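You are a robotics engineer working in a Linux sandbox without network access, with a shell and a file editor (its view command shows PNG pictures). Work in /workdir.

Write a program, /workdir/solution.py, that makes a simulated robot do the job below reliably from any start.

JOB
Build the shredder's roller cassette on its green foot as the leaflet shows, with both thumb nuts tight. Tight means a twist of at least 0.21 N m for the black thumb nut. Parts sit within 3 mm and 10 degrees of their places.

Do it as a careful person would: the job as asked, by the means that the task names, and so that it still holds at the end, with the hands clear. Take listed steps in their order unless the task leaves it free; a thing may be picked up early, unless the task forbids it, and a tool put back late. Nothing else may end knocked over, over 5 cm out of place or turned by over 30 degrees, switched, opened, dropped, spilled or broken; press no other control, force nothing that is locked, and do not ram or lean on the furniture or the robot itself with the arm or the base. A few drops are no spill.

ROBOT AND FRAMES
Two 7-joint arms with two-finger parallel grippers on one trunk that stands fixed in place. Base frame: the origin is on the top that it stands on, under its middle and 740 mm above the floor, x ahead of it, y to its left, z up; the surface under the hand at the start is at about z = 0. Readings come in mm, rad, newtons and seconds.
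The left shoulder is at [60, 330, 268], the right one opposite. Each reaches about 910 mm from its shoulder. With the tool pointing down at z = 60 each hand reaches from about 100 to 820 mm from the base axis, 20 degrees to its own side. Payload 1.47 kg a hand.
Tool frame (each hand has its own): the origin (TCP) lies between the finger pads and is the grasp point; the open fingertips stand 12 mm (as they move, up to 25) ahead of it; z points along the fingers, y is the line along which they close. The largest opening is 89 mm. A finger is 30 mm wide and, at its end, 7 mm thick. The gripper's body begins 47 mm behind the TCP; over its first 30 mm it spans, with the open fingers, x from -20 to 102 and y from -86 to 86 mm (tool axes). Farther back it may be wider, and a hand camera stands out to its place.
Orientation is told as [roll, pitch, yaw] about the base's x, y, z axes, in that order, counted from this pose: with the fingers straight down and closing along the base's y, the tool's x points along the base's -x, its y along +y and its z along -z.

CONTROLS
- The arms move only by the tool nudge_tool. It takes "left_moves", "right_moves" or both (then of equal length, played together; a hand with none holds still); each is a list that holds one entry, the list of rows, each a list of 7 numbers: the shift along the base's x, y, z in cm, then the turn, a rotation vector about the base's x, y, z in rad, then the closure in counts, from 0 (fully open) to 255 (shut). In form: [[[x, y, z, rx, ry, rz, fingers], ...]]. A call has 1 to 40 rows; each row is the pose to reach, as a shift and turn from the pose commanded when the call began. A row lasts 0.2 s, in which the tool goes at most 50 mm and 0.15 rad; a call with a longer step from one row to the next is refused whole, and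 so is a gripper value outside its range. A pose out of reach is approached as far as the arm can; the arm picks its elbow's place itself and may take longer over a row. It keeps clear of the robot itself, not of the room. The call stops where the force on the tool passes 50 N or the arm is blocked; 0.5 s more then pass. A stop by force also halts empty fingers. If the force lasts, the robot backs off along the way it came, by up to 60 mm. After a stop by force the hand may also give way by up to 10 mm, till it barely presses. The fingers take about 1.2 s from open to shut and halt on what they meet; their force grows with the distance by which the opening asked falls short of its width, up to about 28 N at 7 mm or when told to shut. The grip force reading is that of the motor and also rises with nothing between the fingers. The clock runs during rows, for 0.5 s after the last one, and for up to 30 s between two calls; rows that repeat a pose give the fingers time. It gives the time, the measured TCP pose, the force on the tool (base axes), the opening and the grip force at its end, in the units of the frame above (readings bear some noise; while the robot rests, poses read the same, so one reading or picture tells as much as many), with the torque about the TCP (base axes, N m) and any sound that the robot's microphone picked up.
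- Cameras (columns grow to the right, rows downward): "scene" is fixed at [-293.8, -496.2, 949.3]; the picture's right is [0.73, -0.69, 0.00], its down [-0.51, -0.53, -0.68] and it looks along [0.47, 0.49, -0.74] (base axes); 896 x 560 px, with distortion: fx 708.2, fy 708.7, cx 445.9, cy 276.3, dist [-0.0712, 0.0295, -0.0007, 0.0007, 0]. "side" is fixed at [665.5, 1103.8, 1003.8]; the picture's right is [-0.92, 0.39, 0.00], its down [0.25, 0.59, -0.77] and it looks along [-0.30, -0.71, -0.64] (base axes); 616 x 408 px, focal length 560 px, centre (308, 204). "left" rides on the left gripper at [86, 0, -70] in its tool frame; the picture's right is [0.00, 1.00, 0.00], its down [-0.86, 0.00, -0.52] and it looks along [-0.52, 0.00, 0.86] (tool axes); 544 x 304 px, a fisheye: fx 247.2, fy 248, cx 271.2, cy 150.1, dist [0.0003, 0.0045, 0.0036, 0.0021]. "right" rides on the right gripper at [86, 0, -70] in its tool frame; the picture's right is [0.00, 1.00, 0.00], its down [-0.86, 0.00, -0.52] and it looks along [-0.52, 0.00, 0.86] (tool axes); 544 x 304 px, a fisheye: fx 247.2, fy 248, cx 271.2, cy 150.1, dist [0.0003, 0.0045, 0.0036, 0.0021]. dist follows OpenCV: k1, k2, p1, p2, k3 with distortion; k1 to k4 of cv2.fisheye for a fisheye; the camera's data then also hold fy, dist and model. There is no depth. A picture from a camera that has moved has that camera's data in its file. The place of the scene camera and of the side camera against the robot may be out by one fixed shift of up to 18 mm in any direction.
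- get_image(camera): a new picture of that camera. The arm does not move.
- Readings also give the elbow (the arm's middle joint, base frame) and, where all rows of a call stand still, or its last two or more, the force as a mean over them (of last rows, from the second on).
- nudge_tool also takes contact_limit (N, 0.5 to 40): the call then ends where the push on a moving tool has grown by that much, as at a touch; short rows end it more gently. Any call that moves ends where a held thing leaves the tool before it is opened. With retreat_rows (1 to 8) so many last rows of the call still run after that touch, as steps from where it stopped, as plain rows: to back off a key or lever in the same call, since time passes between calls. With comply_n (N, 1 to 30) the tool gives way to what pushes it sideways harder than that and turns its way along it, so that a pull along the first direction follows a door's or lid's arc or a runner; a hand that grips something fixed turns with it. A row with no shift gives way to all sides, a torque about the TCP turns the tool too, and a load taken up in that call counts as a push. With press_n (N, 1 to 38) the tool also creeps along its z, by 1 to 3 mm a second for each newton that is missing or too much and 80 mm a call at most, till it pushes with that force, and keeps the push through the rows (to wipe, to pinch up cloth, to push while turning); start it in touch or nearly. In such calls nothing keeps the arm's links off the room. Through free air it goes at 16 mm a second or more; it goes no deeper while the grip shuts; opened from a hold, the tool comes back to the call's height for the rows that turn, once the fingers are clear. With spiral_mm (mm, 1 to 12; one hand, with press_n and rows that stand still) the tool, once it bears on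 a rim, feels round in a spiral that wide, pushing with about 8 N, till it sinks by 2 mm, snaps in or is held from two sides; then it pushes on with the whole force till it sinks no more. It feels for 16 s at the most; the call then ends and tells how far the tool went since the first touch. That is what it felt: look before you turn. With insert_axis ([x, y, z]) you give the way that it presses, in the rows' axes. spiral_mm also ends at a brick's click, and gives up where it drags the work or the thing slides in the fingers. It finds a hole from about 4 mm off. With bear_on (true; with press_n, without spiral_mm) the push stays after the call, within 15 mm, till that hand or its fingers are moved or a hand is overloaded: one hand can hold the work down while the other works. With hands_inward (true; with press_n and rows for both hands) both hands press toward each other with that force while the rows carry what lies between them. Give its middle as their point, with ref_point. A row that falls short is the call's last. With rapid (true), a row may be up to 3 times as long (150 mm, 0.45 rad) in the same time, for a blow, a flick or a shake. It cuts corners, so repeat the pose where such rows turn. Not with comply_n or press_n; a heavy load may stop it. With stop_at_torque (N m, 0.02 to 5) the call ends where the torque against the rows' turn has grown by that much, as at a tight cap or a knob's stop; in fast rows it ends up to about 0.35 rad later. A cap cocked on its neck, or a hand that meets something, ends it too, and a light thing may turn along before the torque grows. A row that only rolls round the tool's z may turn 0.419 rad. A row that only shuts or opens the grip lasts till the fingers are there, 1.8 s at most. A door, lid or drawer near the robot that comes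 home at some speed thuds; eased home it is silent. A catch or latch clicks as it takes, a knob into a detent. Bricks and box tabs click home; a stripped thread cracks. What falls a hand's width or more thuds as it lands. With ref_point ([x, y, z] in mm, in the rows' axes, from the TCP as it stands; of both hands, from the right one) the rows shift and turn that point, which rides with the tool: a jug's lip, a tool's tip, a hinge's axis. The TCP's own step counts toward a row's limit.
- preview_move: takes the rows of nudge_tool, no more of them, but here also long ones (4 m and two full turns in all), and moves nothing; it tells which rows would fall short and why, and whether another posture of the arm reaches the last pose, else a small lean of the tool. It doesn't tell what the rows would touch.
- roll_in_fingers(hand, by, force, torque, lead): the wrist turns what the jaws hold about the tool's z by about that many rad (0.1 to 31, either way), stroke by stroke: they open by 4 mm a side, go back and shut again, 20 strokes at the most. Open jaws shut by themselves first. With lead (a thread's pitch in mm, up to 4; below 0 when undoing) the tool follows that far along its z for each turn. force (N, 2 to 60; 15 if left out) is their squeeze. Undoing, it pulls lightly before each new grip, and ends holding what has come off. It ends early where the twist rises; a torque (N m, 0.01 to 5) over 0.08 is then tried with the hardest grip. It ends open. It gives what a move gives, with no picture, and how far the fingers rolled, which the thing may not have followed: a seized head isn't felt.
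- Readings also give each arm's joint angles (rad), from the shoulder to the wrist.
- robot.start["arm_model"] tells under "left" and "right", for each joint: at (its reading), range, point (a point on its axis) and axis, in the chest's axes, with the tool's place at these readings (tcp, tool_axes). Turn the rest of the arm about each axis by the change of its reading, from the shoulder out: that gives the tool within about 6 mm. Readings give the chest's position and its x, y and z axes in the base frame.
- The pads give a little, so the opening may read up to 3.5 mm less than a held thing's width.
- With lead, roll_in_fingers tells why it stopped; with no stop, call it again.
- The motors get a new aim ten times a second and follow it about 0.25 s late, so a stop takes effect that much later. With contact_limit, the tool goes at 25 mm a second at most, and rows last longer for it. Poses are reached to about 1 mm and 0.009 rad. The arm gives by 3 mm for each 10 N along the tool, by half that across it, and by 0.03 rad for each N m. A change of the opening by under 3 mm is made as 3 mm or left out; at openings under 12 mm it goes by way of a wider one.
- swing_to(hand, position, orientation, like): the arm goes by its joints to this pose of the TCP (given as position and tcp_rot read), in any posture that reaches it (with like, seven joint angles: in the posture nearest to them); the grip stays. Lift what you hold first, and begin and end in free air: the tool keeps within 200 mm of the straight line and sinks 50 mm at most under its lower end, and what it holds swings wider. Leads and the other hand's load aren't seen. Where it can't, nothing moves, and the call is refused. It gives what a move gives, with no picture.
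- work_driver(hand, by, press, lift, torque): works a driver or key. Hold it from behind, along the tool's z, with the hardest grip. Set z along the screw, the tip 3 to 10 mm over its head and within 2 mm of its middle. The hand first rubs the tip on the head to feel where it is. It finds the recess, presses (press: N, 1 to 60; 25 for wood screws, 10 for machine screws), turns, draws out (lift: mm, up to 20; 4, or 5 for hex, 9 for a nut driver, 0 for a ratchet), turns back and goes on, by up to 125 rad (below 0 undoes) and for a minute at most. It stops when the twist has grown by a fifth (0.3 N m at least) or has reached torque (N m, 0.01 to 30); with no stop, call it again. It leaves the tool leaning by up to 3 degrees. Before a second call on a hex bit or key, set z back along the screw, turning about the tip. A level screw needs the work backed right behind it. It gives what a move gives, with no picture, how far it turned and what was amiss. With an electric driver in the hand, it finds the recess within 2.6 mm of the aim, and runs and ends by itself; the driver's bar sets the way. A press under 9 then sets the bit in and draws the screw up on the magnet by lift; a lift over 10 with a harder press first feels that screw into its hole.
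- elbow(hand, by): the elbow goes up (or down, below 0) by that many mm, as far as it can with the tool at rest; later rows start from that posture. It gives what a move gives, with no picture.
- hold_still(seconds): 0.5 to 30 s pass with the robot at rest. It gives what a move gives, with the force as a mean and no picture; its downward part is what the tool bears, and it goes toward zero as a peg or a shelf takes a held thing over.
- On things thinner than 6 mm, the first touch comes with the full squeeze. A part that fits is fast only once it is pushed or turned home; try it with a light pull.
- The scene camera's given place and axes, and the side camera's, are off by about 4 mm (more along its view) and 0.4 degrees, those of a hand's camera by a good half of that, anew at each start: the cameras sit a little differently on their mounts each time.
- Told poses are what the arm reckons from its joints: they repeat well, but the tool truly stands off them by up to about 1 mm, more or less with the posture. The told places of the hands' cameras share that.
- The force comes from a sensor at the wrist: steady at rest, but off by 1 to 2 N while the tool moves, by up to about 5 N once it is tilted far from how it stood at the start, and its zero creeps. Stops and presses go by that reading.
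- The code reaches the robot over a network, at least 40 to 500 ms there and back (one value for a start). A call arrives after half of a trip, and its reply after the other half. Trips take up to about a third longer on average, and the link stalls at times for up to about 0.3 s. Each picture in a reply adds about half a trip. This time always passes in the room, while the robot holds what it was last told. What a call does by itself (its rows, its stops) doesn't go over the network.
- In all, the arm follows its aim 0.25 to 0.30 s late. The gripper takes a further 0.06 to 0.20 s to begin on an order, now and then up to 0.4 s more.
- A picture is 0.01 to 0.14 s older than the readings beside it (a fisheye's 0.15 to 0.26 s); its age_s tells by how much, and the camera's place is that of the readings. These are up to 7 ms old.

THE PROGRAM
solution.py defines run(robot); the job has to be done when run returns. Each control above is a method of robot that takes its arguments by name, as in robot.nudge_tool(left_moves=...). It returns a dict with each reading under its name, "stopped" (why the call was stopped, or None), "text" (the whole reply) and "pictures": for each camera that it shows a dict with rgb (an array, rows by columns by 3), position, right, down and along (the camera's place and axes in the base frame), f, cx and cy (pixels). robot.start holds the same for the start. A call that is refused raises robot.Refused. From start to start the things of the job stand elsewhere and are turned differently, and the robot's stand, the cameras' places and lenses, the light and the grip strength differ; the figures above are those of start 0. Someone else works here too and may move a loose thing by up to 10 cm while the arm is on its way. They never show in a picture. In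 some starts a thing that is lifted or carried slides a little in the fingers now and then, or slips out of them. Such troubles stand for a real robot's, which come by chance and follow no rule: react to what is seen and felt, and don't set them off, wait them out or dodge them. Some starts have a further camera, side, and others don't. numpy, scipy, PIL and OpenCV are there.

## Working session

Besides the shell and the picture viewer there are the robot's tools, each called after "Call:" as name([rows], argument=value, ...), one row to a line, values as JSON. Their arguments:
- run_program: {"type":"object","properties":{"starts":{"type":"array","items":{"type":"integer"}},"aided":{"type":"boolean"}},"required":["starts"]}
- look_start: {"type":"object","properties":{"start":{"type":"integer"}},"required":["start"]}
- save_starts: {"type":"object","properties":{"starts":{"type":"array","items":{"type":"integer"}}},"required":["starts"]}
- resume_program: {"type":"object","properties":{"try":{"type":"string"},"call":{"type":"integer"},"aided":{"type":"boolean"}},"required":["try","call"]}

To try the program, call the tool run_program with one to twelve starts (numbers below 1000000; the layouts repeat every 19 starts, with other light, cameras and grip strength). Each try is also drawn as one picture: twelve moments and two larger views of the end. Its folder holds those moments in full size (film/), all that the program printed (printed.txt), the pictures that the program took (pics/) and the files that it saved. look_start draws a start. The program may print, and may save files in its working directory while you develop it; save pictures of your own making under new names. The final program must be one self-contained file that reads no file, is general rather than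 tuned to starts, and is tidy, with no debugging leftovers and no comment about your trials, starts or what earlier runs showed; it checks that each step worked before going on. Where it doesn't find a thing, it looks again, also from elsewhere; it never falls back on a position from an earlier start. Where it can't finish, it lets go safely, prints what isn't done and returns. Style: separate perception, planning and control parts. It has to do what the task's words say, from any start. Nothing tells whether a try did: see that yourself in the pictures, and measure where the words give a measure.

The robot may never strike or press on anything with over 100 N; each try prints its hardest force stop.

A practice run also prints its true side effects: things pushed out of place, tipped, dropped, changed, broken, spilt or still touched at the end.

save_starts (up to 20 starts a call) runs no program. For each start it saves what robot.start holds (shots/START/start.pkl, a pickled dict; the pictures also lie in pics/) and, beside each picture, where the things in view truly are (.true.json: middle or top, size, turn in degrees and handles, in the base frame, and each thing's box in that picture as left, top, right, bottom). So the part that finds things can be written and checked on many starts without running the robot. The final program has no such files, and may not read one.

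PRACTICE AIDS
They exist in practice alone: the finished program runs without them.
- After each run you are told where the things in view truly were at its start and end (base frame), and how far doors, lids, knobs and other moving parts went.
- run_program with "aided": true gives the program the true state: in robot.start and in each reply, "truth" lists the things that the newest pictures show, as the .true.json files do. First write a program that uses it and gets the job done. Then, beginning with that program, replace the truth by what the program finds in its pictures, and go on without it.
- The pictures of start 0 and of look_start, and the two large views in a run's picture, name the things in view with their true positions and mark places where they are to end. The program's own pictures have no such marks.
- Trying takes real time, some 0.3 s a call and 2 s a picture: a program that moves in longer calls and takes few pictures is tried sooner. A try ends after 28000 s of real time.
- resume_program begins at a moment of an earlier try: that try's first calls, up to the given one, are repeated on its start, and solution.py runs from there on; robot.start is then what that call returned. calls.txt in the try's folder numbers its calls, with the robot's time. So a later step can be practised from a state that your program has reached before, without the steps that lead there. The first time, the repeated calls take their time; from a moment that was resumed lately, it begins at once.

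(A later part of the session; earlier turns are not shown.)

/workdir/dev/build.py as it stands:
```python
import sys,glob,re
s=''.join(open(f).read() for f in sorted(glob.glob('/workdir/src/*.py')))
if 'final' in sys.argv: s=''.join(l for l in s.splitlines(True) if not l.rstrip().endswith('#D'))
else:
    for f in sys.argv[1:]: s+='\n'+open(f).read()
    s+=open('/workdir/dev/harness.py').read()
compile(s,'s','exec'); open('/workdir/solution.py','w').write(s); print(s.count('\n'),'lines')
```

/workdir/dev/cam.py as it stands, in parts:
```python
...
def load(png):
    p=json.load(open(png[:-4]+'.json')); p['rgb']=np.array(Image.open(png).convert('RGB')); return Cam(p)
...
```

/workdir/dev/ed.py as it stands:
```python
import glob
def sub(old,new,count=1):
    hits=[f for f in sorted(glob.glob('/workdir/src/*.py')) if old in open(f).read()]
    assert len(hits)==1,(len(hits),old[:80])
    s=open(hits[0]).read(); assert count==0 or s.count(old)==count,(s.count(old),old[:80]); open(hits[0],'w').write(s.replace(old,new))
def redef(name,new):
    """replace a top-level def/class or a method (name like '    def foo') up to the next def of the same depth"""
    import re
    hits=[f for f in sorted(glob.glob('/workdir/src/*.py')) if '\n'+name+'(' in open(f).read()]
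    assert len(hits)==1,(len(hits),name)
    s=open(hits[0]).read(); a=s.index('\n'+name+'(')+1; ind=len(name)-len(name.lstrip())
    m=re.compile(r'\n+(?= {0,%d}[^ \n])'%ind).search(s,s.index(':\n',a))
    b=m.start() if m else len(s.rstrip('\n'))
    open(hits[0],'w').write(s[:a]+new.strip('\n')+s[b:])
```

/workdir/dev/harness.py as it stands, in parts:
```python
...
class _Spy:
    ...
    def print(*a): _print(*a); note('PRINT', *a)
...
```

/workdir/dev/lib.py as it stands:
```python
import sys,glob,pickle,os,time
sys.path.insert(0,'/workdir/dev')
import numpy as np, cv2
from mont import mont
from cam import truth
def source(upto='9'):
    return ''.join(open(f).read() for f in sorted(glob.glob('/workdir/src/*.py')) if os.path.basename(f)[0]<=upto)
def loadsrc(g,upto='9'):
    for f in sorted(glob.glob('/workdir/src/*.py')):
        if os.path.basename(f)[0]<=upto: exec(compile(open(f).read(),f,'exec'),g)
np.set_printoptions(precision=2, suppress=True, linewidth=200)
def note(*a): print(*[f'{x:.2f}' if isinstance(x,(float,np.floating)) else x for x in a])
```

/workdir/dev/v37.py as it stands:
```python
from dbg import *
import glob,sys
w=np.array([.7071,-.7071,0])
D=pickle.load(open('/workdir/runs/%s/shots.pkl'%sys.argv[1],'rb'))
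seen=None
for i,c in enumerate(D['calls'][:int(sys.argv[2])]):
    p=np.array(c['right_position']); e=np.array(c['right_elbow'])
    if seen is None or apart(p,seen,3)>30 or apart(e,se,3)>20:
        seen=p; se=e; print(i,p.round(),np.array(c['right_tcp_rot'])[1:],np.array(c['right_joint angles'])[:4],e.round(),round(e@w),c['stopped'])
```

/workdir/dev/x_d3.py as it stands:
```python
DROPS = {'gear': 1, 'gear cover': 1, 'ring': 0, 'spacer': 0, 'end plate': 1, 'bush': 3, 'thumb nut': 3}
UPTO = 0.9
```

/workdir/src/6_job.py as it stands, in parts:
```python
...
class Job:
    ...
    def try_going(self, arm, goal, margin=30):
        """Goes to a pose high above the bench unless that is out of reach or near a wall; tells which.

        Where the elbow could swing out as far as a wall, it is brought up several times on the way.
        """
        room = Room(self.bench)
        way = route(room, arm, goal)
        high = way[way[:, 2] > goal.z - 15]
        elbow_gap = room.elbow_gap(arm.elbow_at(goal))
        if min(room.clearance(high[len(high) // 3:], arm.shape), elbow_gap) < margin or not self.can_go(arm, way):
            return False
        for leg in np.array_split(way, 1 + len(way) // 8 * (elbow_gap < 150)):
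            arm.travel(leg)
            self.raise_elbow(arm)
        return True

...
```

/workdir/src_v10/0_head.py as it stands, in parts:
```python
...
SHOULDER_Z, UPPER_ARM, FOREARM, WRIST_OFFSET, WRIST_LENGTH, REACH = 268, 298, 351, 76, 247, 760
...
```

Call:
run_program(starts=[1014,1033,1052,1071,1090,1001], aided=true)

```text
start 1014: the program ran to its end; ended at 305 s after 165 calls; force stops 0; side effects: none; picture: runs/066_start1014/film.png
truly, at the start (base frame, mm): cream gear middle [447.0, 406.0, 6.0], turned 132.0 degrees; cream gear middle [652.0, 267.0, 6.0], turned 133.0 degrees; black gear cover middle [11.0, 174.0, 4.0], turned 141.0 degrees; ribbed steel ring middle [488.0, 582.0, 6.0], turned 61.0 degrees; blue spacer middle [56.0, -101.0, 6.0], turned -13.0 degrees; ribbed steel ring middle [312.0, 534.0, 6.0], turned -35.0 degrees; blue spacer middle [218.0, 295.0, 6.0], turned 121.0 degrees; ribbed steel ring middle [610.0, 395.0, 6.0], turned 94.0 degrees; blue spacer middle [158.0, 166.0, 6.0], turned -92.0 degrees; ribbed steel ring middle [642.0, 553.0, 6.0], turned -98.0 degrees; blue spacer middle [200.0, 119.0, 6.0], turned -63.0 degrees; ribbed steel ring middle [283.0, 351.0, 6.0], turned 160.0 degrees; blue spacer middle [131.0, -2.0, 6.0], turned 134.0 degrees; green end plate middle [240.0, -176.0, 5.0], turned -44.0 degrees; bronze bush middle [559.0, 442.0, 9.0], turned 121.0 degrees; bronze bush middle [371.0, 387.0, 9.0], turned 166.0 degrees
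truly, at the end (base frame, mm): cream gear middle [355.0, 242.0, 24.0], turned 166.0 degrees; cream gear middle [324.0, 211.0, 24.0], turned 176.0 degrees; black gear cover middle [339.0, 226.0, 35.0], turned -135.0 degrees; ribbed steel ring middle [488.0, 582.0, 6.0], turned 61.0 degrees; blue spacer middle [56.0, -101.0, 6.0], turned -13.0 degrees; ribbed steel ring middle [312.0, 534.0, 6.0], turned -35.0 degrees; blue spacer middle [218.0, 295.0, 6.0], turned 121.0 degrees; ribbed steel ring middle [610.0, 395.0, 6.0], turned 94.0 degrees; blue spacer middle [158.0, 166.0, 6.0], turned -92.0 degrees; ribbed steel ring middle [642.0, 553.0, 6.0], turned -98.0 degrees; blue spacer middle [200.0, 119.0, 6.0], turned -63.0 degrees; ribbed steel ring middle [283.0, 351.0, 6.0], turned 160.0 degrees; blue spacer middle [131.0, -2.0, 6.0], turned 134.0 degrees; green end plate middle [240.0, -176.0, 5.0], turned -44.0 degrees; bronze bush middle [559.0, 442.0, 9.0], turned 121.0 degrees; bronze bush middle [371.0, 387.0, 9.0], turned 166.0 degrees
The cassette is built and both thumb nuts are tight.
sim 305 s, real 228 s, cpu 28 s, 165 calls, 32 pics

start 1033: the program ran to its end; ended at 428 s after 234 calls; force stops 0; side effects: none; picture: runs/066_start1033/film.png
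truly, at the start (base frame, mm): cream gear middle [447.0, 406.0, 6.0], turned 132.0 degrees; cream gear middle [652.0, 267.0, 6.0], turned 133.0 degrees; black gear cover middle [11.0, 174.0, 4.0], turned 141.0 degrees; ribbed steel ring middle [488.0, 582.0, 6.0], turned 61.0 degrees; blue spacer middle [56.0, -101.0, 6.0], turned -13.0 degrees; ribbed steel ring middle [312.0, 534.0, 6.0], turned -35.0 degrees; blue spacer middle [218.0, 295.0, 6.0], turned 121.0 degrees; ribbed steel ring middle [610.0, 395.0, 6.0], turned 94.0 degrees; blue spacer middle [158.0, 166.0, 6.0], turned -92.0 degrees; ribbed steel ring middle [642.0, 553.0, 6.0], turned -98.0 degrees; blue spacer middle [200.0, 119.0, 6.0], turned -63.0 degrees; ribbed steel ring middle [283.0, 351.0, 6.0], turned 160.0 degrees; blue spacer middle [131.0, -2.0, 6.0], turned 134.0 degrees; green end plate middle [240.0, -176.0, 5.0], turned -44.0 degrees; bronze bush middle [559.0, 442.0, 9.0], turned 121.0 degrees; bronze bush middle [371.0, 387.0, 9.0], turned 166.0 degrees
truly, at the end (base frame, mm): cream gear middle [355.0, 242.0, 24.0], turned 167.0 degrees; cream gear middle [324.0, 211.0, 24.0], turned 172.0 degrees; black gear cover middle [340.0, 226.0, 35.0], turned -135.0 degrees; ribbed steel ring middle [488.0, 582.0, 6.0], turned 61.0 degrees; blue spacer middle [56.0, -101.0, 6.0], turned -13.0 degrees; ribbed steel ring middle [312.0, 534.0, 6.0], turned -35.0 degrees; blue spacer middle [218.0, 295.0, 6.0], turned 121.0 degrees; ribbed steel ring middle [610.0, 395.0, 6.0], turned 94.0 degrees; blue spacer middle [158.0, 166.0, 6.0], turned -92.0 degrees; ribbed steel ring middle [642.0, 553.0, 6.0], turned -98.0 degrees; blue spacer middle [200.0, 119.0, 6.0], turned -63.0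 degrees; ribbed steel ring middle [283.0, 351.0, 6.0], turned 160.0 degrees; blue spacer middle [131.0, -2.0, 6.0], turned 134.0 degrees; green end plate middle [240.0, -176.0, 5.0], turned -44.0 degrees; bronze bush middle [559.0, 442.0, 9.0], turned 121.0 degrees; bronze bush middle [371.0, 387.0, 9.0], turned 166.0 degrees
The cassette is built and both thumb nuts are tight.
sim 428 s, real 319 s, cpu 38 s, 234 calls, 52 pics

start 1052: the program ran to its end; ended at 422 s after 280 calls; force stops 0; side effects: none; picture: runs/066_start1052/film.png
truly, at the start (base frame, mm): cream gear middle [447.0, 406.0, 6.0], turned 132.0 degrees; cream gear middle [652.0, 267.0, 6.0], turned 133.0 degrees; black gear cover middle [11.0, 174.0, 4.0], turned 141.0 degrees; ribbed steel ring middle [488.0, 582.0, 6.0], turned 61.0 degrees; blue spacer middle [56.0, -101.0, 6.0], turned -13.0 degrees; ribbed steel ring middle [312.0, 534.0, 6.0], turned -35.0 degrees; blue spacer middle [218.0, 295.0, 6.0], turned 121.0 degrees; ribbed steel ring middle [610.0, 395.0, 6.0], turned 94.0 degrees; blue spacer middle [158.0, 166.0, 6.0], turned -92.0 degrees; ribbed steel ring middle [642.0, 553.0, 6.0], turned -98.0 degrees; blue spacer middle [200.0, 119.0, 6.0], turned -63.0 degrees; ribbed steel ring middle [283.0, 351.0, 6.0], turned 160.0 degrees; blue spacer middle [131.0, -2.0, 6.0], turned 134.0 degrees; green end plate middle [240.0, -176.0, 5.0], turned -44.0 degrees; bronze bush middle [559.0, 442.0, 9.0], turned 121.0 degrees; bronze bush middle [371.0, 387.0, 9.0], turned 166.0 degrees
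truly, at the end (base frame, mm): cream gear middle [355.0, 242.0, 24.0], turned 105.0 degrees; cream gear middle [324.0, 211.0, 24.0], turned 175.0 degrees; black gear cover middle [340.0, 226.0, 35.0], turned -135.0 degrees; ribbed steel ring middle [488.0, 582.0, 6.0], turned 61.0 degrees; blue spacer middle [56.0, -101.0, 6.0], turned -13.0 degrees; ribbed steel ring middle [312.0, 534.0, 6.0], turned -35.0 degrees; blue spacer middle [218.0, 295.0, 6.0], turned 121.0 degrees; ribbed steel ring middle [610.0, 395.0, 6.0], turned 94.0 degrees; blue spacer middle [158.0, 166.0, 6.0], turned -92.0 degrees; ribbed steel ring middle [642.0, 553.0, 6.0], turned -98.0 degrees; blue spacer middle [200.0, 119.0, 6.0], turned -63.0 degrees; ribbed steel ring middle [283.0, 351.0, 6.0], turned 160.0 degrees; blue spacer middle [131.0, -2.0, 6.0], turned 134.0 degrees; green end plate middle [240.0, -176.0, 5.0], turned -44.0 degrees; bronze bush middle [559.0, 442.0, 9.0], turned 121.0 degrees; bronze bush middle [371.0, 387.0, 9.0], turned 166.0 degrees
Trying again, as the gear is no longer where it was.
Trying again, as the left hand did not get where it was sent (stopped in row 14 (left hand): the held thing left the tool; the commanded pose is now the measured one).
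The cassette is built and both thumb nuts are tight.
sim 422 s, real 328 s, cpu 46 s, 280 calls, 61 pics

start 1071: the program ran to its end; ended at 386 s after 202 calls; force stops 0; side effects: none; picture: runs/066_start1071/film.png
truly, at the start (base frame, mm): cream gear middle [447.0, 406.0, 6.0], turned 132.0 degrees; cream gear middle [652.0, 267.0, 6.0], turned 133.0 degrees; black gear cover middle [11.0, 174.0, 4.0], turned 141.0 degrees; ribbed steel ring middle [488.0, 582.0, 6.0], turned 61.0 degrees; blue spacer middle [56.0, -101.0, 6.0], turned -13.0 degrees; ribbed steel ring middle [312.0, 534.0, 6.0], turned -35.0 degrees; blue spacer middle [218.0, 295.0, 6.0], turned 121.0 degrees; ribbed steel ring middle [610.0, 395.0, 6.0], turned 94.0 degrees; blue spacer middle [158.0, 166.0, 6.0], turned -92.0 degrees; ribbed steel ring middle [642.0, 553.0, 6.0], turned -98.0 degrees; blue spacer middle [200.0, 119.0, 6.0], turned -63.0 degrees; ribbed steel ring middle [283.0, 351.0, 6.0], turned 160.0 degrees; blue spacer middle [131.0, -2.0, 6.0], turned 134.0 degrees; green end plate middle [240.0, -176.0, 5.0], turned -44.0 degrees; bronze bush middle [559.0, 442.0, 9.0], turned 121.0 degrees; bronze bush middle [371.0, 387.0, 9.0], turned 166.0 degrees
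truly, at the end (base frame, mm): cream gear middle [355.0, 241.0, 24.0], turned 165.0 degrees; cream gear middle [324.0, 211.0, 24.0], turned 175.0 degrees; black gear cover middle [339.0, 226.0, 35.0], turned -135.0 degrees; ribbed steel ring middle [488.0, 582.0, 6.0], turned 61.0 degrees; blue spacer middle [56.0, -101.0, 6.0], turned -13.0 degrees; ribbed steel ring middle [312.0, 534.0, 6.0], turned -35.0 degrees; blue spacer middle [218.0, 295.0, 6.0], turned 121.0 degrees; ribbed steel ring middle [610.0, 395.0, 6.0], turned 94.0 degrees; blue spacer middle [158.0, 166.0, 6.0], turned -92.0 degrees; ribbed steel ring middle [642.0, 553.0, 6.0], turned -98.0 degrees; blue spacer middle [200.0, 119.0, 6.0], turned -63.0 degrees; ribbed steel ring middle [283.0, 351.0, 6.0], turned 160.0 degrees; blue spacer middle [131.0, -2.0, 6.0], turned 134.0 degrees; green end plate middle [240.0, -176.0, 5.0], turned -44.0 degrees; bronze bush middle [559.0, 442.0, 9.0], turned 121.0 degrees; bronze bush middle [371.0, 387.0, 9.0], turned 166.0 degrees
Trying again, as the gear left the fingers.
Trying again, as the gear cover is no longer where it was.
The cassette is built and both thumb nuts are tight.
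sim 386 s, real 299 s, cpu 41 s, 202 calls, 38 pics

start 1090: the program ran to its end; ended at 321 s after 170 calls; force stops 0; side effects: none; picture: runs/066_start1090/film.png
truly, at the start (base frame, mm): cream gear middle [447.0, 406.0, 6.0], turned 132.0 degrees; cream gear middle [652.0, 267.0, 6.0], turned 133.0 degrees; black gear cover middle [11.0, 174.0, 4.0], turned 141.0 degrees; ribbed steel ring middle [488.0, 582.0, 6.0], turned 61.0 degrees; blue spacer middle [56.0, -101.0, 6.0], turned -13.0 degrees; ribbed steel ring middle [312.0, 534.0, 6.0], turned -35.0 degrees; blue spacer middle [218.0, 295.0, 6.0], turned 121.0 degrees; ribbed steel ring middle [610.0, 395.0, 6.0], turned 94.0 degrees; blue spacer middle [158.0, 166.0, 6.0], turned -92.0 degrees; ribbed steel ring middle [642.0, 553.0, 6.0], turned -98.0 degrees; blue spacer middle [200.0, 119.0, 6.0], turned -63.0 degrees; ribbed steel ring middle [283.0, 351.0, 6.0], turned 160.0 degrees; blue spacer middle [131.0, -2.0, 6.0], turned 134.0 degrees; green end plate middle [240.0, -176.0, 5.0], turned -44.0 degrees; bronze bush middle [559.0, 442.0, 9.0], turned 121.0 degrees; bronze bush middle [371.0, 387.0, 9.0], turned 166.0 degrees
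truly, at the end (base frame, mm): cream gear middle [355.0, 242.0, 24.0], turned 166.0 degrees; cream gear middle [324.0, 210.0, 24.0], turned 175.0 degrees; black gear cover middle [340.0, 226.0, 35.0], turned -135.0 degrees; ribbed steel ring middle [488.0, 582.0, 6.0], turned 61.0 degrees; blue spacer middle [56.0, -101.0, 6.0], turned -13.0 degrees; ribbed steel ring middle [312.0, 534.0, 6.0], turned -35.0 degrees; blue spacer middle [218.0, 295.0, 6.0], turned 121.0 degrees; ribbed steel ring middle [610.0, 395.0, 6.0], turned 94.0 degrees; blue spacer middle [158.0, 166.0, 6.0], turned -92.0 degrees; ribbed steel ring middle [642.0, 553.0, 6.0], turned -98.0 degrees; blue spacer middle [200.0, 119.0, 6.0], turned -63.0 degrees; ribbed steel ring middle [283.0, 351.0, 6.0], turned 160.0 degrees; blue spacer middle [131.0, -2.0, 6.0], turned 134.0 degrees; green end plate middle [240.0, -176.0, 5.0], turned -44.0 degrees; bronze bush middle [559.0, 442.0, 9.0], turned 121.0 degrees; bronze bush middle [371.0, 387.0, 9.0], turned 166.0 degrees
The cassette is built and both thumb nuts are tight.
sim 321 s, real 255 s, cpu 31 s, 170 calls, 35 pics

start 1001: the program ran to its end; ended at 308 s after 164 calls; force stops 0; side effects: none; picture: runs/066_start1001/film.png
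truly, at the start (base frame, mm): cream gear middle [446.0, 66.0, 6.0], turned -172.0 degrees; cream gear middle [152.0, 454.0, 6.0], turned -161.0 degrees; black gear cover middle [111.0, -73.0, 4.0], turned 94.0 degrees; ribbed steel ring middle [304.0, 293.0, 6.0], turned -122.0 degrees; blue spacer middle [510.0, -372.0, 6.0], turned 26.0 degrees; ribbed steel ring middle [219.0, 150.0, 6.0], turned -20.0 degrees; blue spacer middle [324.0, -330.0, 6.0], turned -68.0 degrees; ribbed steel ring middle [230.0, 26.0, 6.0], turned 136.0 degrees; blue spacer middle [517.0, -184.0, 6.0], turned -60.0 degrees; ribbed steel ring middle [353.0, 538.0, 6.0], turned 81.0 degrees; blue spacer middle [433.0, 133.0, 6.0], turned 148.0 degrees; ribbed steel ring middle [517.0, 359.0, 6.0], turned -77.0 degrees; blue spacer middle [290.0, -128.0, 6.0], turned 86.0 degrees; green end plate middle [448.0, -187.0, 5.0], turned 86.0 degrees; bronze bush middle [278.0, 440.0, 9.0], turned -170.0 degrees; bronze bush middle [465.0, 210.0, 9.0], turned 54.0 degrees
truly, at the end (base frame, mm): cream gear middle [330.0, 122.0, 24.0], turned -149.0 degrees; cream gear middle [330.0, 78.0, 24.0], turned 160.0 degrees; black gear cover middle [330.0, 100.0, 35.0], turned 90.0 degrees; ribbed steel ring middle [304.0, 293.0, 6.0], turned -122.0 degrees; blue spacer middle [510.0, -372.0, 6.0], turned 26.0 degrees; ribbed steel ring middle [219.0, 150.0, 6.0], turned -20.0 degrees; blue spacer middle [324.0, -330.0, 6.0], turned -68.0 degrees; ribbed steel ring middle [230.0, 26.0, 6.0], turned 136.0 degrees; blue spacer middle [517.0, -184.0, 6.0], turned -60.0 degrees; ribbed steel ring middle [353.0, 538.0, 6.0], turned 81.0 degrees; blue spacer middle [433.0, 133.0, 6.0], turned 148.0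 degrees; ribbed steel ring middle [517.0, 359.0, 6.0], turned -77.0 degrees; blue spacer middle [290.0, -128.0, 6.0], turned 86.0 degrees; green end plate middle [448.0, -187.0, 5.0], turned 86.0 degrees; bronze bush middle [278.0, 440.0, 9.0], turned -170.0 degrees; bronze bush middle [465.0, 210.0, 9.0], turned 54.0 degrees
The cassette is built and both thumb nuts are tight.
sim 308 s, real 243 s, cpu 33 s, 164 calls, 33 pics
```

```bash
cd /workdir/dev; grep -c blocked ../runs/066_*/log.txt; python3 - <<'E'
from dbg import *
import glob
w=np.array([.7071,-.7071,0])
for d in sorted(glob.glob('/workdir/runs/06[0-9]_start*')):
    n=int(d.split('start')[-1])
    if n%19!=7 or not os.path.exists(d+'/shots.pkl'): continue
    D=pickle.load(open(d+'/shots.pkl','rb')); C=D['calls']
    e=np.array([c['right_elbow'] for c in C])@w; k=e.argmax(); c=C[k]
    print(d.split('/')[-1],len(C),'start',round(np.array(D['start']['right_elbow'])@w),'max',e.max().round(),k,np.array(c['right_position']),np.array(c['right_joint angles'])[:4],np.array(c['right_elbow']))
E
grep -h "elbow\|parked" ../runs/066_start1014/log.txt ../runs/066_start1001/log.txt; python3 v37.py 066_start1014 70
```

```text
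../runs/066_start1001/log.txt:0
../runs/066_start1014/log.txt:0
../runs/066_start1033/log.txt:0
../runs/066_start1052/log.txt:0
../runs/066_start1071/log.txt:0
../runs/066_start1090/log.txt:0
065_start1014 98 start 270 max 420.0 16 [ 351.  -219.2  394.1] [ 1.46 -0.86 -0.59  2.1 ] [  67.9 -526.1  492. ]
066_start1014 97 start 270 max 356.0 22 [ 337.1 -245.3  400.3] [ 1.12 -0.81 -0.45  2.13] [   2.  -501.9  503.9]
066_start1033 126 start 271 max 327.0 23 [ 337.6 -245.6  399.6] [ 0.97 -0.77 -0.38  2.15] [ -19.  -481.   512.1]
066_start1052 144 start 269 max 358.0 23 [ 337.2 -244.8  400. ] [ 1.13 -0.81 -0.45  2.13] [   3.9 -503.   503.9]
066_start1071 110 start 289 max 307.0 28 [ 337.2 -245.6  399.8] [ 0.87 -0.75 -0.33  2.15] [ -32.2 -465.8  517.1]
066_start1090 96 start 269 max 356.0 27 [ 337.4 -245.5  400. ] [ 1.11 -0.81 -0.45  2.14] [   1.  -502.1  504. ]
  parked right True [347.1 -80.9]
  elbow left 89.12 62.59 -0.35 [-0.77 -0.25]
  parked left True [277.5 642.2]
  elbow right 53.19 35.84 -0.54 [ 0.59 -0.36]
  elbow right 54.50 39.26 -0.54 [ 0.6 -0.4]
  elbow right 39.31 39.31 -0.40 [ 0.6 -0.4]
  elbow right 151.74 5.49 -0.45 [-0.68 -0.02]
  parked right True [ 337.4 -244.8]
  elbow left 96.65 77.84 0.54 [-0.6   0.45]
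  elbow left 77.86 51.02 0.45 [-0.57  0.3 ]
  elbow left 175.90 66.47 -0.84 [-0.59 -0.39]
  elbow left 58.15 9.48 -0.41 [-0.39 -0.07]
  parked left True [278.6 641.3]
  elbow right 139.48 66.67 -0.42 [-0.71 -0.22]
  parked right True [ 226.4 -567.4]
  elbow left 46.23 46.23 0.38 [-0.38  0.38]
  elbow left 46.19 46.19 0.38 [-0.38  0.38]
  elbow left 81.94 63.41 0.61 [-0.41  0.5 ]
  elbow left 63.41 14.65 0.50 [-0.35  0.13]
  elbow left 91.58 67.01 -0.56 [-0.45 -0.44]
  parked left True [277.5 640.6]
  elbow right 43.82 43.82 0.35 [-0.38  0.35]
  elbow right 43.78 43.78 0.35 [-0.38  0.35]
  elbow right 77.19 48.41 0.59 [-0.38  0.4 ]
  elbow right 48.34 48.34 0.40 [-0.38  0.4 ]
  elbow right 172.72 78.61 -0.80 [-0.46 -0.52]
  parked right True [ 278.1 -641.2]
  elbow left 47.47 47.47 0.45 [-0.36  0.45]
  elbow left 47.49 47.49 0.45 [-0.36  0.45]
  elbow left 63.35 19.40 -0.43 [-0.39 -0.14]
  parked left True [278.  641.6]
  elbow right 114.64 54.86 -0.66 [-0.43 -0.38]
  parked right True [ 277.8 -641. ]
0 [381.  30. 349.] [ 0.02 -0.54] [0.78 0.02 0.05 1.67] [  99. -287.  560.] 273 None
1 [364. -35. 378.] [ 0.07 -1.62] [ 0.68 -0.21  0.05  1.85] [  49. -335.  565.] 272 None
2 [347. -81. 400.] [ 0.1  -2.42] [ 0.59 -0.39  0.09  1.96] [   4. -362.  559.] 259 None
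11 [ 435. -192.  345.] [ 0.64 -2.8 ] [ 0.39 -0.74 -0.03  2.6 ] [ -88. -392.  519.] 215 None
12 [366. -73. 345.] [ 0.34 -2.44] [ 0.6  -0.54  0.08  2.31] [ -30. -386.  546.] 252 None
13 [289.  -2. 346.] [ 0.1  -2.18] [ 0.71 -0.35  0.21  2.07] [  12. -357.  561.] 261 None
14 [290.  -2. 345.] [ 0.65 -2.19] [ 0.77 -0.75  0.16  2.6 ] [ -62. -438.  517.] 266 None
15 [340. 226. 175.] [0.   0.05] [ 1.18  0.57 -0.1   1.41] [ 143. -146.  487.] 204 None
16 [341. 226. 175.] [ 0.   -1.16] [ 1.32  0.58 -0.3   1.41] [ 125. -137.  485.] 185 None
17 [340. 225. 174.] [ 0.   -2.39] [ 1.49  0.62 -0.54  1.41] [ 104. -125.  480.] 162 None
22 [ 337. -245.  400.] [ 0.1  -2.85] [ 1.12 -0.81 -0.45  2.13] [   2. -502.  504.] 356 None
23 [ 337. -245.  400.] [ 0.1  -2.85] [ 0.33 -0.68 -0.02  2.15] [ -75. -377.  529.] 214 None
```

```bash
cd /workdir/dev; python3 - <<'E'
from ed import *
sub("(elbow_gap < 150))","(elbow_gap < UPPER_ARM))")
E
cat > x_none.py <<'E'
_leaflet = leaflet
def leaflet(): return _leaflet()[:1]
E
cd ..; python3 dev/build.py dev/x_none.py
```

```text
2001 lines
```

Call:
run_program(starts=[1014,1052,1090,1109], aided=true)

```text
start 1014: the program ran to its end; ended at 171 s after 101 calls; force stops 0; side effects: none; picture: runs/067_start1014/film.png
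truly, at the start (base frame, mm): cream gear middle [447.0, 406.0, 6.0], turned 132.0 degrees; cream gear middle [652.0, 267.0, 6.0], turned 133.0 degrees; black gear cover middle [11.0, 174.0, 4.0], turned 141.0 degrees; ribbed steel ring middle [488.0, 582.0, 6.0], turned 61.0 degrees; blue spacer middle [56.0, -101.0, 6.0], turned -13.0 degrees; ribbed steel ring middle [312.0, 534.0, 6.0], turned -35.0 degrees; blue spacer middle [218.0, 295.0, 6.0], turned 121.0 degrees; ribbed steel ring middle [610.0, 395.0, 6.0], turned 94.0 degrees; blue spacer middle [158.0, 166.0, 6.0], turned -92.0 degrees; ribbed steel ring middle [642.0, 553.0, 6.0], turned -98.0 degrees; blue spacer middle [200.0, 119.0, 6.0], turned -63.0 degrees; ribbed steel ring middle [283.0, 351.0, 6.0], turned 160.0 degrees; blue spacer middle [131.0, -2.0, 6.0], turned 134.0 degrees; green end plate middle [240.0, -176.0, 5.0], turned -44.0 degrees; bronze bush middle [559.0, 442.0, 9.0], turned 121.0 degrees; bronze bush middle [371.0, 387.0, 9.0], turned 166.0 degrees
truly, at the end (base frame, mm): cream gear middle [355.0, 242.0, 24.0], turned 165.0 degrees; cream gear middle [652.0, 267.0, 6.0], turned 133.0 degrees; black gear cover middle [11.0, 174.0, 4.0], turned 141.0 degrees; ribbed steel ring middle [488.0, 582.0, 6.0], turned 61.0 degrees; blue spacer middle [56.0, -101.0, 6.0], turned -13.0 degrees; ribbed steel ring middle [312.0, 534.0, 6.0], turned -35.0 degrees; blue spacer middle [218.0, 295.0, 6.0], turned 121.0 degrees; ribbed steel ring middle [610.0, 395.0, 6.0], turned 94.0 degrees; blue spacer middle [158.0, 166.0, 6.0], turned -92.0 degrees; ribbed steel ring middle [642.0, 553.0, 6.0], turned -98.0 degrees; blue spacer middle [200.0, 119.0, 6.0], turned -63.0 degrees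; ribbed steel ring middle [283.0, 351.0, 6.0], turned 160.0 degrees; blue spacer middle [131.0, -2.0, 6.0], turned 134.0 degrees; green end plate middle [240.0, -176.0, 5.0], turned -44.0 degrees; bronze bush middle [559.0, 442.0, 9.0], turned 121.0 degrees; bronze bush middle [371.0, 387.0, 9.0], turned 166.0 degrees
The cassette is built and both thumb nuts are tight.
sim 171 s, real 124 s, cpu 23 s, 101 calls, 21 pics

start 1052: the program ran to its end; ended at 144 s after 95 calls; force stops 0; side effects: none; picture: runs/067_start1052/film.png
truly, at the start (base frame, mm): cream gear middle [447.0, 406.0, 6.0], turned 132.0 degrees; cream gear middle [652.0, 267.0, 6.0], turned 133.0 degrees; black gear cover middle [11.0, 174.0, 4.0], turned 141.0 degrees; ribbed steel ring middle [488.0, 582.0, 6.0], turned 61.0 degrees; blue spacer middle [56.0, -101.0, 6.0], turned -13.0 degrees; ribbed steel ring middle [312.0, 534.0, 6.0], turned -35.0 degrees; blue spacer middle [218.0, 295.0, 6.0], turned 121.0 degrees; ribbed steel ring middle [610.0, 395.0, 6.0], turned 94.0 degrees; blue spacer middle [158.0, 166.0, 6.0], turned -92.0 degrees; ribbed steel ring middle [642.0, 553.0, 6.0], turned -98.0 degrees; blue spacer middle [200.0, 119.0, 6.0], turned -63.0 degrees; ribbed steel ring middle [283.0, 351.0, 6.0], turned 160.0 degrees; blue spacer middle [131.0, -2.0, 6.0], turned 134.0 degrees; green end plate middle [240.0, -176.0, 5.0], turned -44.0 degrees; bronze bush middle [559.0, 442.0, 9.0], turned 121.0 degrees; bronze bush middle [371.0, 387.0, 9.0], turned 166.0 degrees
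truly, at the end (base frame, mm): cream gear middle [355.0, 242.0, 24.0], turned 166.0 degrees; cream gear middle [652.0, 267.0, 6.0], turned 133.0 degrees; black gear cover middle [11.0, 174.0, 4.0], turned 141.0 degrees; ribbed steel ring middle [488.0, 582.0, 6.0], turned 61.0 degrees; blue spacer middle [56.0, -101.0, 6.0], turned -13.0 degrees; ribbed steel ring middle [312.0, 534.0, 6.0], turned -35.0 degrees; blue spacer middle [218.0, 295.0, 6.0], turned 121.0 degrees; ribbed steel ring middle [610.0, 395.0, 6.0], turned 94.0 degrees; blue spacer middle [158.0, 166.0, 6.0], turned -92.0 degrees; ribbed steel ring middle [642.0, 553.0, 6.0], turned -98.0 degrees; blue spacer middle [200.0, 119.0, 6.0], turned -63.0 degrees; ribbed steel ring middle [283.0, 351.0, 6.0], turned 160.0 degrees; blue spacer middle [131.0, -2.0, 6.0], turned 134.0 degrees; green end plate middle [240.0, -176.0, 5.0], turned -44.0 degrees; bronze bush middle [559.0, 442.0, 9.0], turned 121.0 degrees; bronze bush middle [371.0, 387.0, 9.0], turned 166.0 degrees
The cassette is built and both thumb nuts are tight.
sim 144 s, real 108 s, cpu 23 s, 95 calls, 20 pics

start 1090: the program ran to its end; ended at 189 s after 112 calls; force stops 0; side effects: none; picture: runs/067_start1090/film.png
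truly, at the start (base frame, mm): cream gear middle [447.0, 406.0, 6.0], turned 132.0 degrees; cream gear middle [652.0, 267.0, 6.0], turned 133.0 degrees; black gear cover middle [11.0, 174.0, 4.0], turned 141.0 degrees; ribbed steel ring middle [488.0, 582.0, 6.0], turned 61.0 degrees; blue spacer middle [56.0, -101.0, 6.0], turned -13.0 degrees; ribbed steel ring middle [312.0, 534.0, 6.0], turned -35.0 degrees; blue spacer middle [218.0, 295.0, 6.0], turned 121.0 degrees; ribbed steel ring middle [610.0, 395.0, 6.0], turned 94.0 degrees; blue spacer middle [158.0, 166.0, 6.0], turned -92.0 degrees; ribbed steel ring middle [642.0, 553.0, 6.0], turned -98.0 degrees; blue spacer middle [200.0, 119.0, 6.0], turned -63.0 degrees; ribbed steel ring middle [283.0, 351.0, 6.0], turned 160.0 degrees; blue spacer middle [131.0, -2.0, 6.0], turned 134.0 degrees; green end plate middle [240.0, -176.0, 5.0], turned -44.0 degrees; bronze bush middle [559.0, 442.0, 9.0], turned 121.0 degrees; bronze bush middle [371.0, 387.0, 9.0], turned 166.0 degrees
truly, at the end (base frame, mm): cream gear middle [355.0, 242.0, 24.0], turned 168.0 degrees; cream gear middle [652.0, 267.0, 6.0], turned 133.0 degrees; black gear cover middle [11.0, 174.0, 4.0], turned 141.0 degrees; ribbed steel ring middle [488.0, 582.0, 6.0], turned 61.0 degrees; blue spacer middle [56.0, -101.0, 6.0], turned -13.0 degrees; ribbed steel ring middle [312.0, 534.0, 6.0], turned -35.0 degrees; blue spacer middle [218.0, 295.0, 6.0], turned 121.0 degrees; ribbed steel ring middle [610.0, 395.0, 6.0], turned 94.0 degrees; blue spacer middle [158.0, 166.0, 6.0], turned -92.0 degrees; ribbed steel ring middle [642.0, 553.0, 6.0], turned -98.0 degrees; blue spacer middle [200.0, 119.0, 6.0], turned -63.0 degrees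; ribbed steel ring middle [283.0, 351.0, 6.0], turned 160.0 degrees; blue spacer middle [131.0, -2.0, 6.0], turned 134.0 degrees; green end plate middle [240.0, -176.0, 5.0], turned -44.0 degrees; bronze bush middle [559.0, 442.0, 9.0], turned 121.0 degrees; bronze bush middle [371.0, 387.0, 9.0], turned 166.0 degrees
The cassette is built and both thumb nuts are tight.
sim 189 s, real 135 s, cpu 23 s, 112 calls, 23 pics

start 1109: the program ran to its end; ended at 173 s after 109 calls; force stops 0; side effects: none; picture: runs/067_start1109/film.png
truly, at the start (base frame, mm): cream gear middle [447.0, 406.0, 6.0], turned 132.0 degrees; cream gear middle [652.0, 267.0, 6.0], turned 133.0 degrees; black gear cover middle [11.0, 174.0, 4.0], turned 141.0 degrees; ribbed steel ring middle [488.0, 582.0, 6.0], turned 61.0 degrees; blue spacer middle [56.0, -101.0, 6.0], turned -13.0 degrees; ribbed steel ring middle [312.0, 534.0, 6.0], turned -35.0 degrees; blue spacer middle [218.0, 295.0, 6.0], turned 121.0 degrees; ribbed steel ring middle [610.0, 395.0, 6.0], turned 94.0 degrees; blue spacer middle [158.0, 166.0, 6.0], turned -92.0 degrees; ribbed steel ring middle [642.0, 553.0, 6.0], turned -98.0 degrees; blue spacer middle [200.0, 119.0, 6.0], turned -63.0 degrees; ribbed steel ring middle [283.0, 351.0, 6.0], turned 160.0 degrees; blue spacer middle [131.0, -2.0, 6.0], turned 134.0 degrees; green end plate middle [240.0, -176.0, 5.0], turned -44.0 degrees; bronze bush middle [559.0, 443.0, 9.0], turned 121.0 degrees; bronze bush middle [371.0, 387.0, 9.0], turned 166.0 degrees
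truly, at the end (base frame, mm): cream gear middle [355.0, 242.0, 24.0], turned 165.0 degrees; cream gear middle [652.0, 267.0, 6.0], turned 133.0 degrees; black gear cover middle [11.0, 174.0, 4.0], turned 141.0 degrees; ribbed steel ring middle [488.0, 582.0, 6.0], turned 61.0 degrees; blue spacer middle [56.0, -101.0, 6.0], turned -13.0 degrees; ribbed steel ring middle [312.0, 534.0, 6.0], turned -35.0 degrees; blue spacer middle [218.0, 295.0, 6.0], turned 121.0 degrees; ribbed steel ring middle [610.0, 395.0, 6.0], turned 94.0 degrees; blue spacer middle [158.0, 166.0, 6.0], turned -92.0 degrees; ribbed steel ring middle [642.0, 553.0, 6.0], turned -98.0 degrees; blue spacer middle [200.0, 119.0, 6.0], turned -63.0 degrees; ribbed steel ring middle [283.0, 351.0, 6.0], turned 160.0 degrees; blue spacer middle [131.0, -2.0, 6.0], turned 134.0 degrees; green end plate middle [240.0, -176.0, 5.0], turned -44.0 degrees; bronze bush middle [559.0, 443.0, 9.0], turned 121.0 degrees; bronze bush middle [371.0, 387.0, 9.0], turned 166.0 degrees
The cassette is built and both thumb nuts are tight.
sim 173 s, real 126 s, cpu 24 s, 109 calls, 23 pics
```

```bash
cd /workdir/dev; grep -c blocked ../runs/067_*/log.txt; cat > v38.py <<'E'
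from dbg import *
import glob,sys
w=np.array([.7071,-.7071,0])
for d in sorted(glob.glob('/workdir/runs/%s_start*'%sys.argv[1])):
    n=int(d.split('start')[-1])
    if n%19!=7 or not os.path.exists(d+'/shots.pkl'): continue
    D=pickle.load(open(d+'/shots.pkl','rb')); C=D['calls']
    e=np.array([c['right_elbow'] for c in C])@w; k=e.argmax(); c=C[k]
    print(d.split('/')[-1],len(C),'start',round(np.array(D['start']['right_elbow'])@w),'max',e.max().round(),k,np.array(c['right_position']),np.array(c['right_joint angles'])[:4],np.array(c['right_elbow']))
E
python3 v38.py 067; python3 v37.py 067_start1014 70
```

```text
../runs/067_start1014/log.txt:0
../runs/067_start1052/log.txt:0
../runs/067_start1090/log.txt:0
../runs/067_start1109/log.txt:0
067_start1014 55 start 270 max 313.0 31 [ 337.9 -245.   400.1] [ 0.9  -0.75 -0.35  2.15] [ -27.9 -470.1  516. ]
067_start1052 51 start 269 max 309.0 29 [ 338.  -245.6  400.4] [ 0.89 -0.75 -0.34  2.15] [ -31.1 -468.   515.8]
067_start1090 62 start 269 max 332.0 38 [ 337.4 -245.6  399.6] [ 1.   -0.78 -0.4   2.14] [ -15.  -484.9  511. ]
067_start1109 59 start 269 max 336.0 36 [ 337.9 -245.6  399.4] [ 1.02 -0.78 -0.41  2.15] [ -13.1 -488.   510.1]
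0 [381.  30. 349.] [ 0.02 -0.54] [0.78 0.02 0.06 1.67] [  99. -288.  560.] 274 None
1 [364. -35. 378.] [ 0.07 -1.62] [ 0.68 -0.21  0.06  1.85] [  49. -335.  565.] 272 None
2 [347. -81. 400.] [ 0.1  -2.42] [ 0.59 -0.39  0.09  1.96] [   4. -362.  559.] 259 None
11 [ 435. -193.  346.] [ 0.65 -2.8 ] [ 0.38 -0.75 -0.03  2.61] [ -89. -391.  518.] 214 None
12 [ 437. -193.  344.] [ 0.1  -2.79] [ 0.39 -0.35 -0.04  2.08] [  14. -351.  561.] 258 None
13 [378. -85. 344.] [ 0.1  -2.48] [ 0.53 -0.34  0.1   2.08] [  14. -350.  561.] 257 None
14 [289.  -3. 346.] [ 0.1  -2.18] [ 0.66 -0.36  0.24  2.08] [   8. -355.  560.] 257 None
15 [290.  -2. 344.] [ 0.65 -2.18] [ 0.76 -0.76  0.17  2.6 ] [ -65. -436.  517.] 262 None
16 [313.  72. 288.] [ 0.44 -1.44] [ 1.07 -0.23 -0.17  2.23] [  60. -349.  565.] 289 None
17 [332. 160. 222.] [ 0.18 -0.56] [ 1.1   0.3  -0.12  1.68] [ 128. -210.  532.] 239 None
18 [340. 225. 175.] [-0.    0.06] [ 1.16  0.56 -0.07  1.42] [ 144. -148.  488.] 206 None
21 [339. 226. 174.] [-0.   -1.78] [ 1.36  0.59 -0.35  1.41] [ 120. -134.  484.] 180 None
28 [340. 226. 175.] [0.   2.68] [ 1.21  0.56 -0.14  1.42] [ 138. -145.  488.] 200 None
29 [359. 188. 340.] [0.01 2.73] [ 1.14  0.47 -0.14  1.09] [ 142. -169.  505.] 220 None
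30 [406. -71. 372.] [0.06 3.11] [ 0.92 -0.18 -0.23  1.83] [  67. -340.  565.] 288 None
31 [ 338. -245.  400.] [ 0.1  -2.85] [ 0.9  -0.75 -0.35  2.15] [ -28. -470.  516.] 313 None
32 [ 338. -245.  400.] [ 0.1  -2.85] [ 0.79 -0.73 -0.28  2.15] [ -41. -451.  521.] 290 None
```

```bash
cd /workdir; rm -rf src_v10; cp -r src src_v10; python3 dev/build.py dev/x_drop.py dev/x_d3.py
```

```text
2038 lines
```

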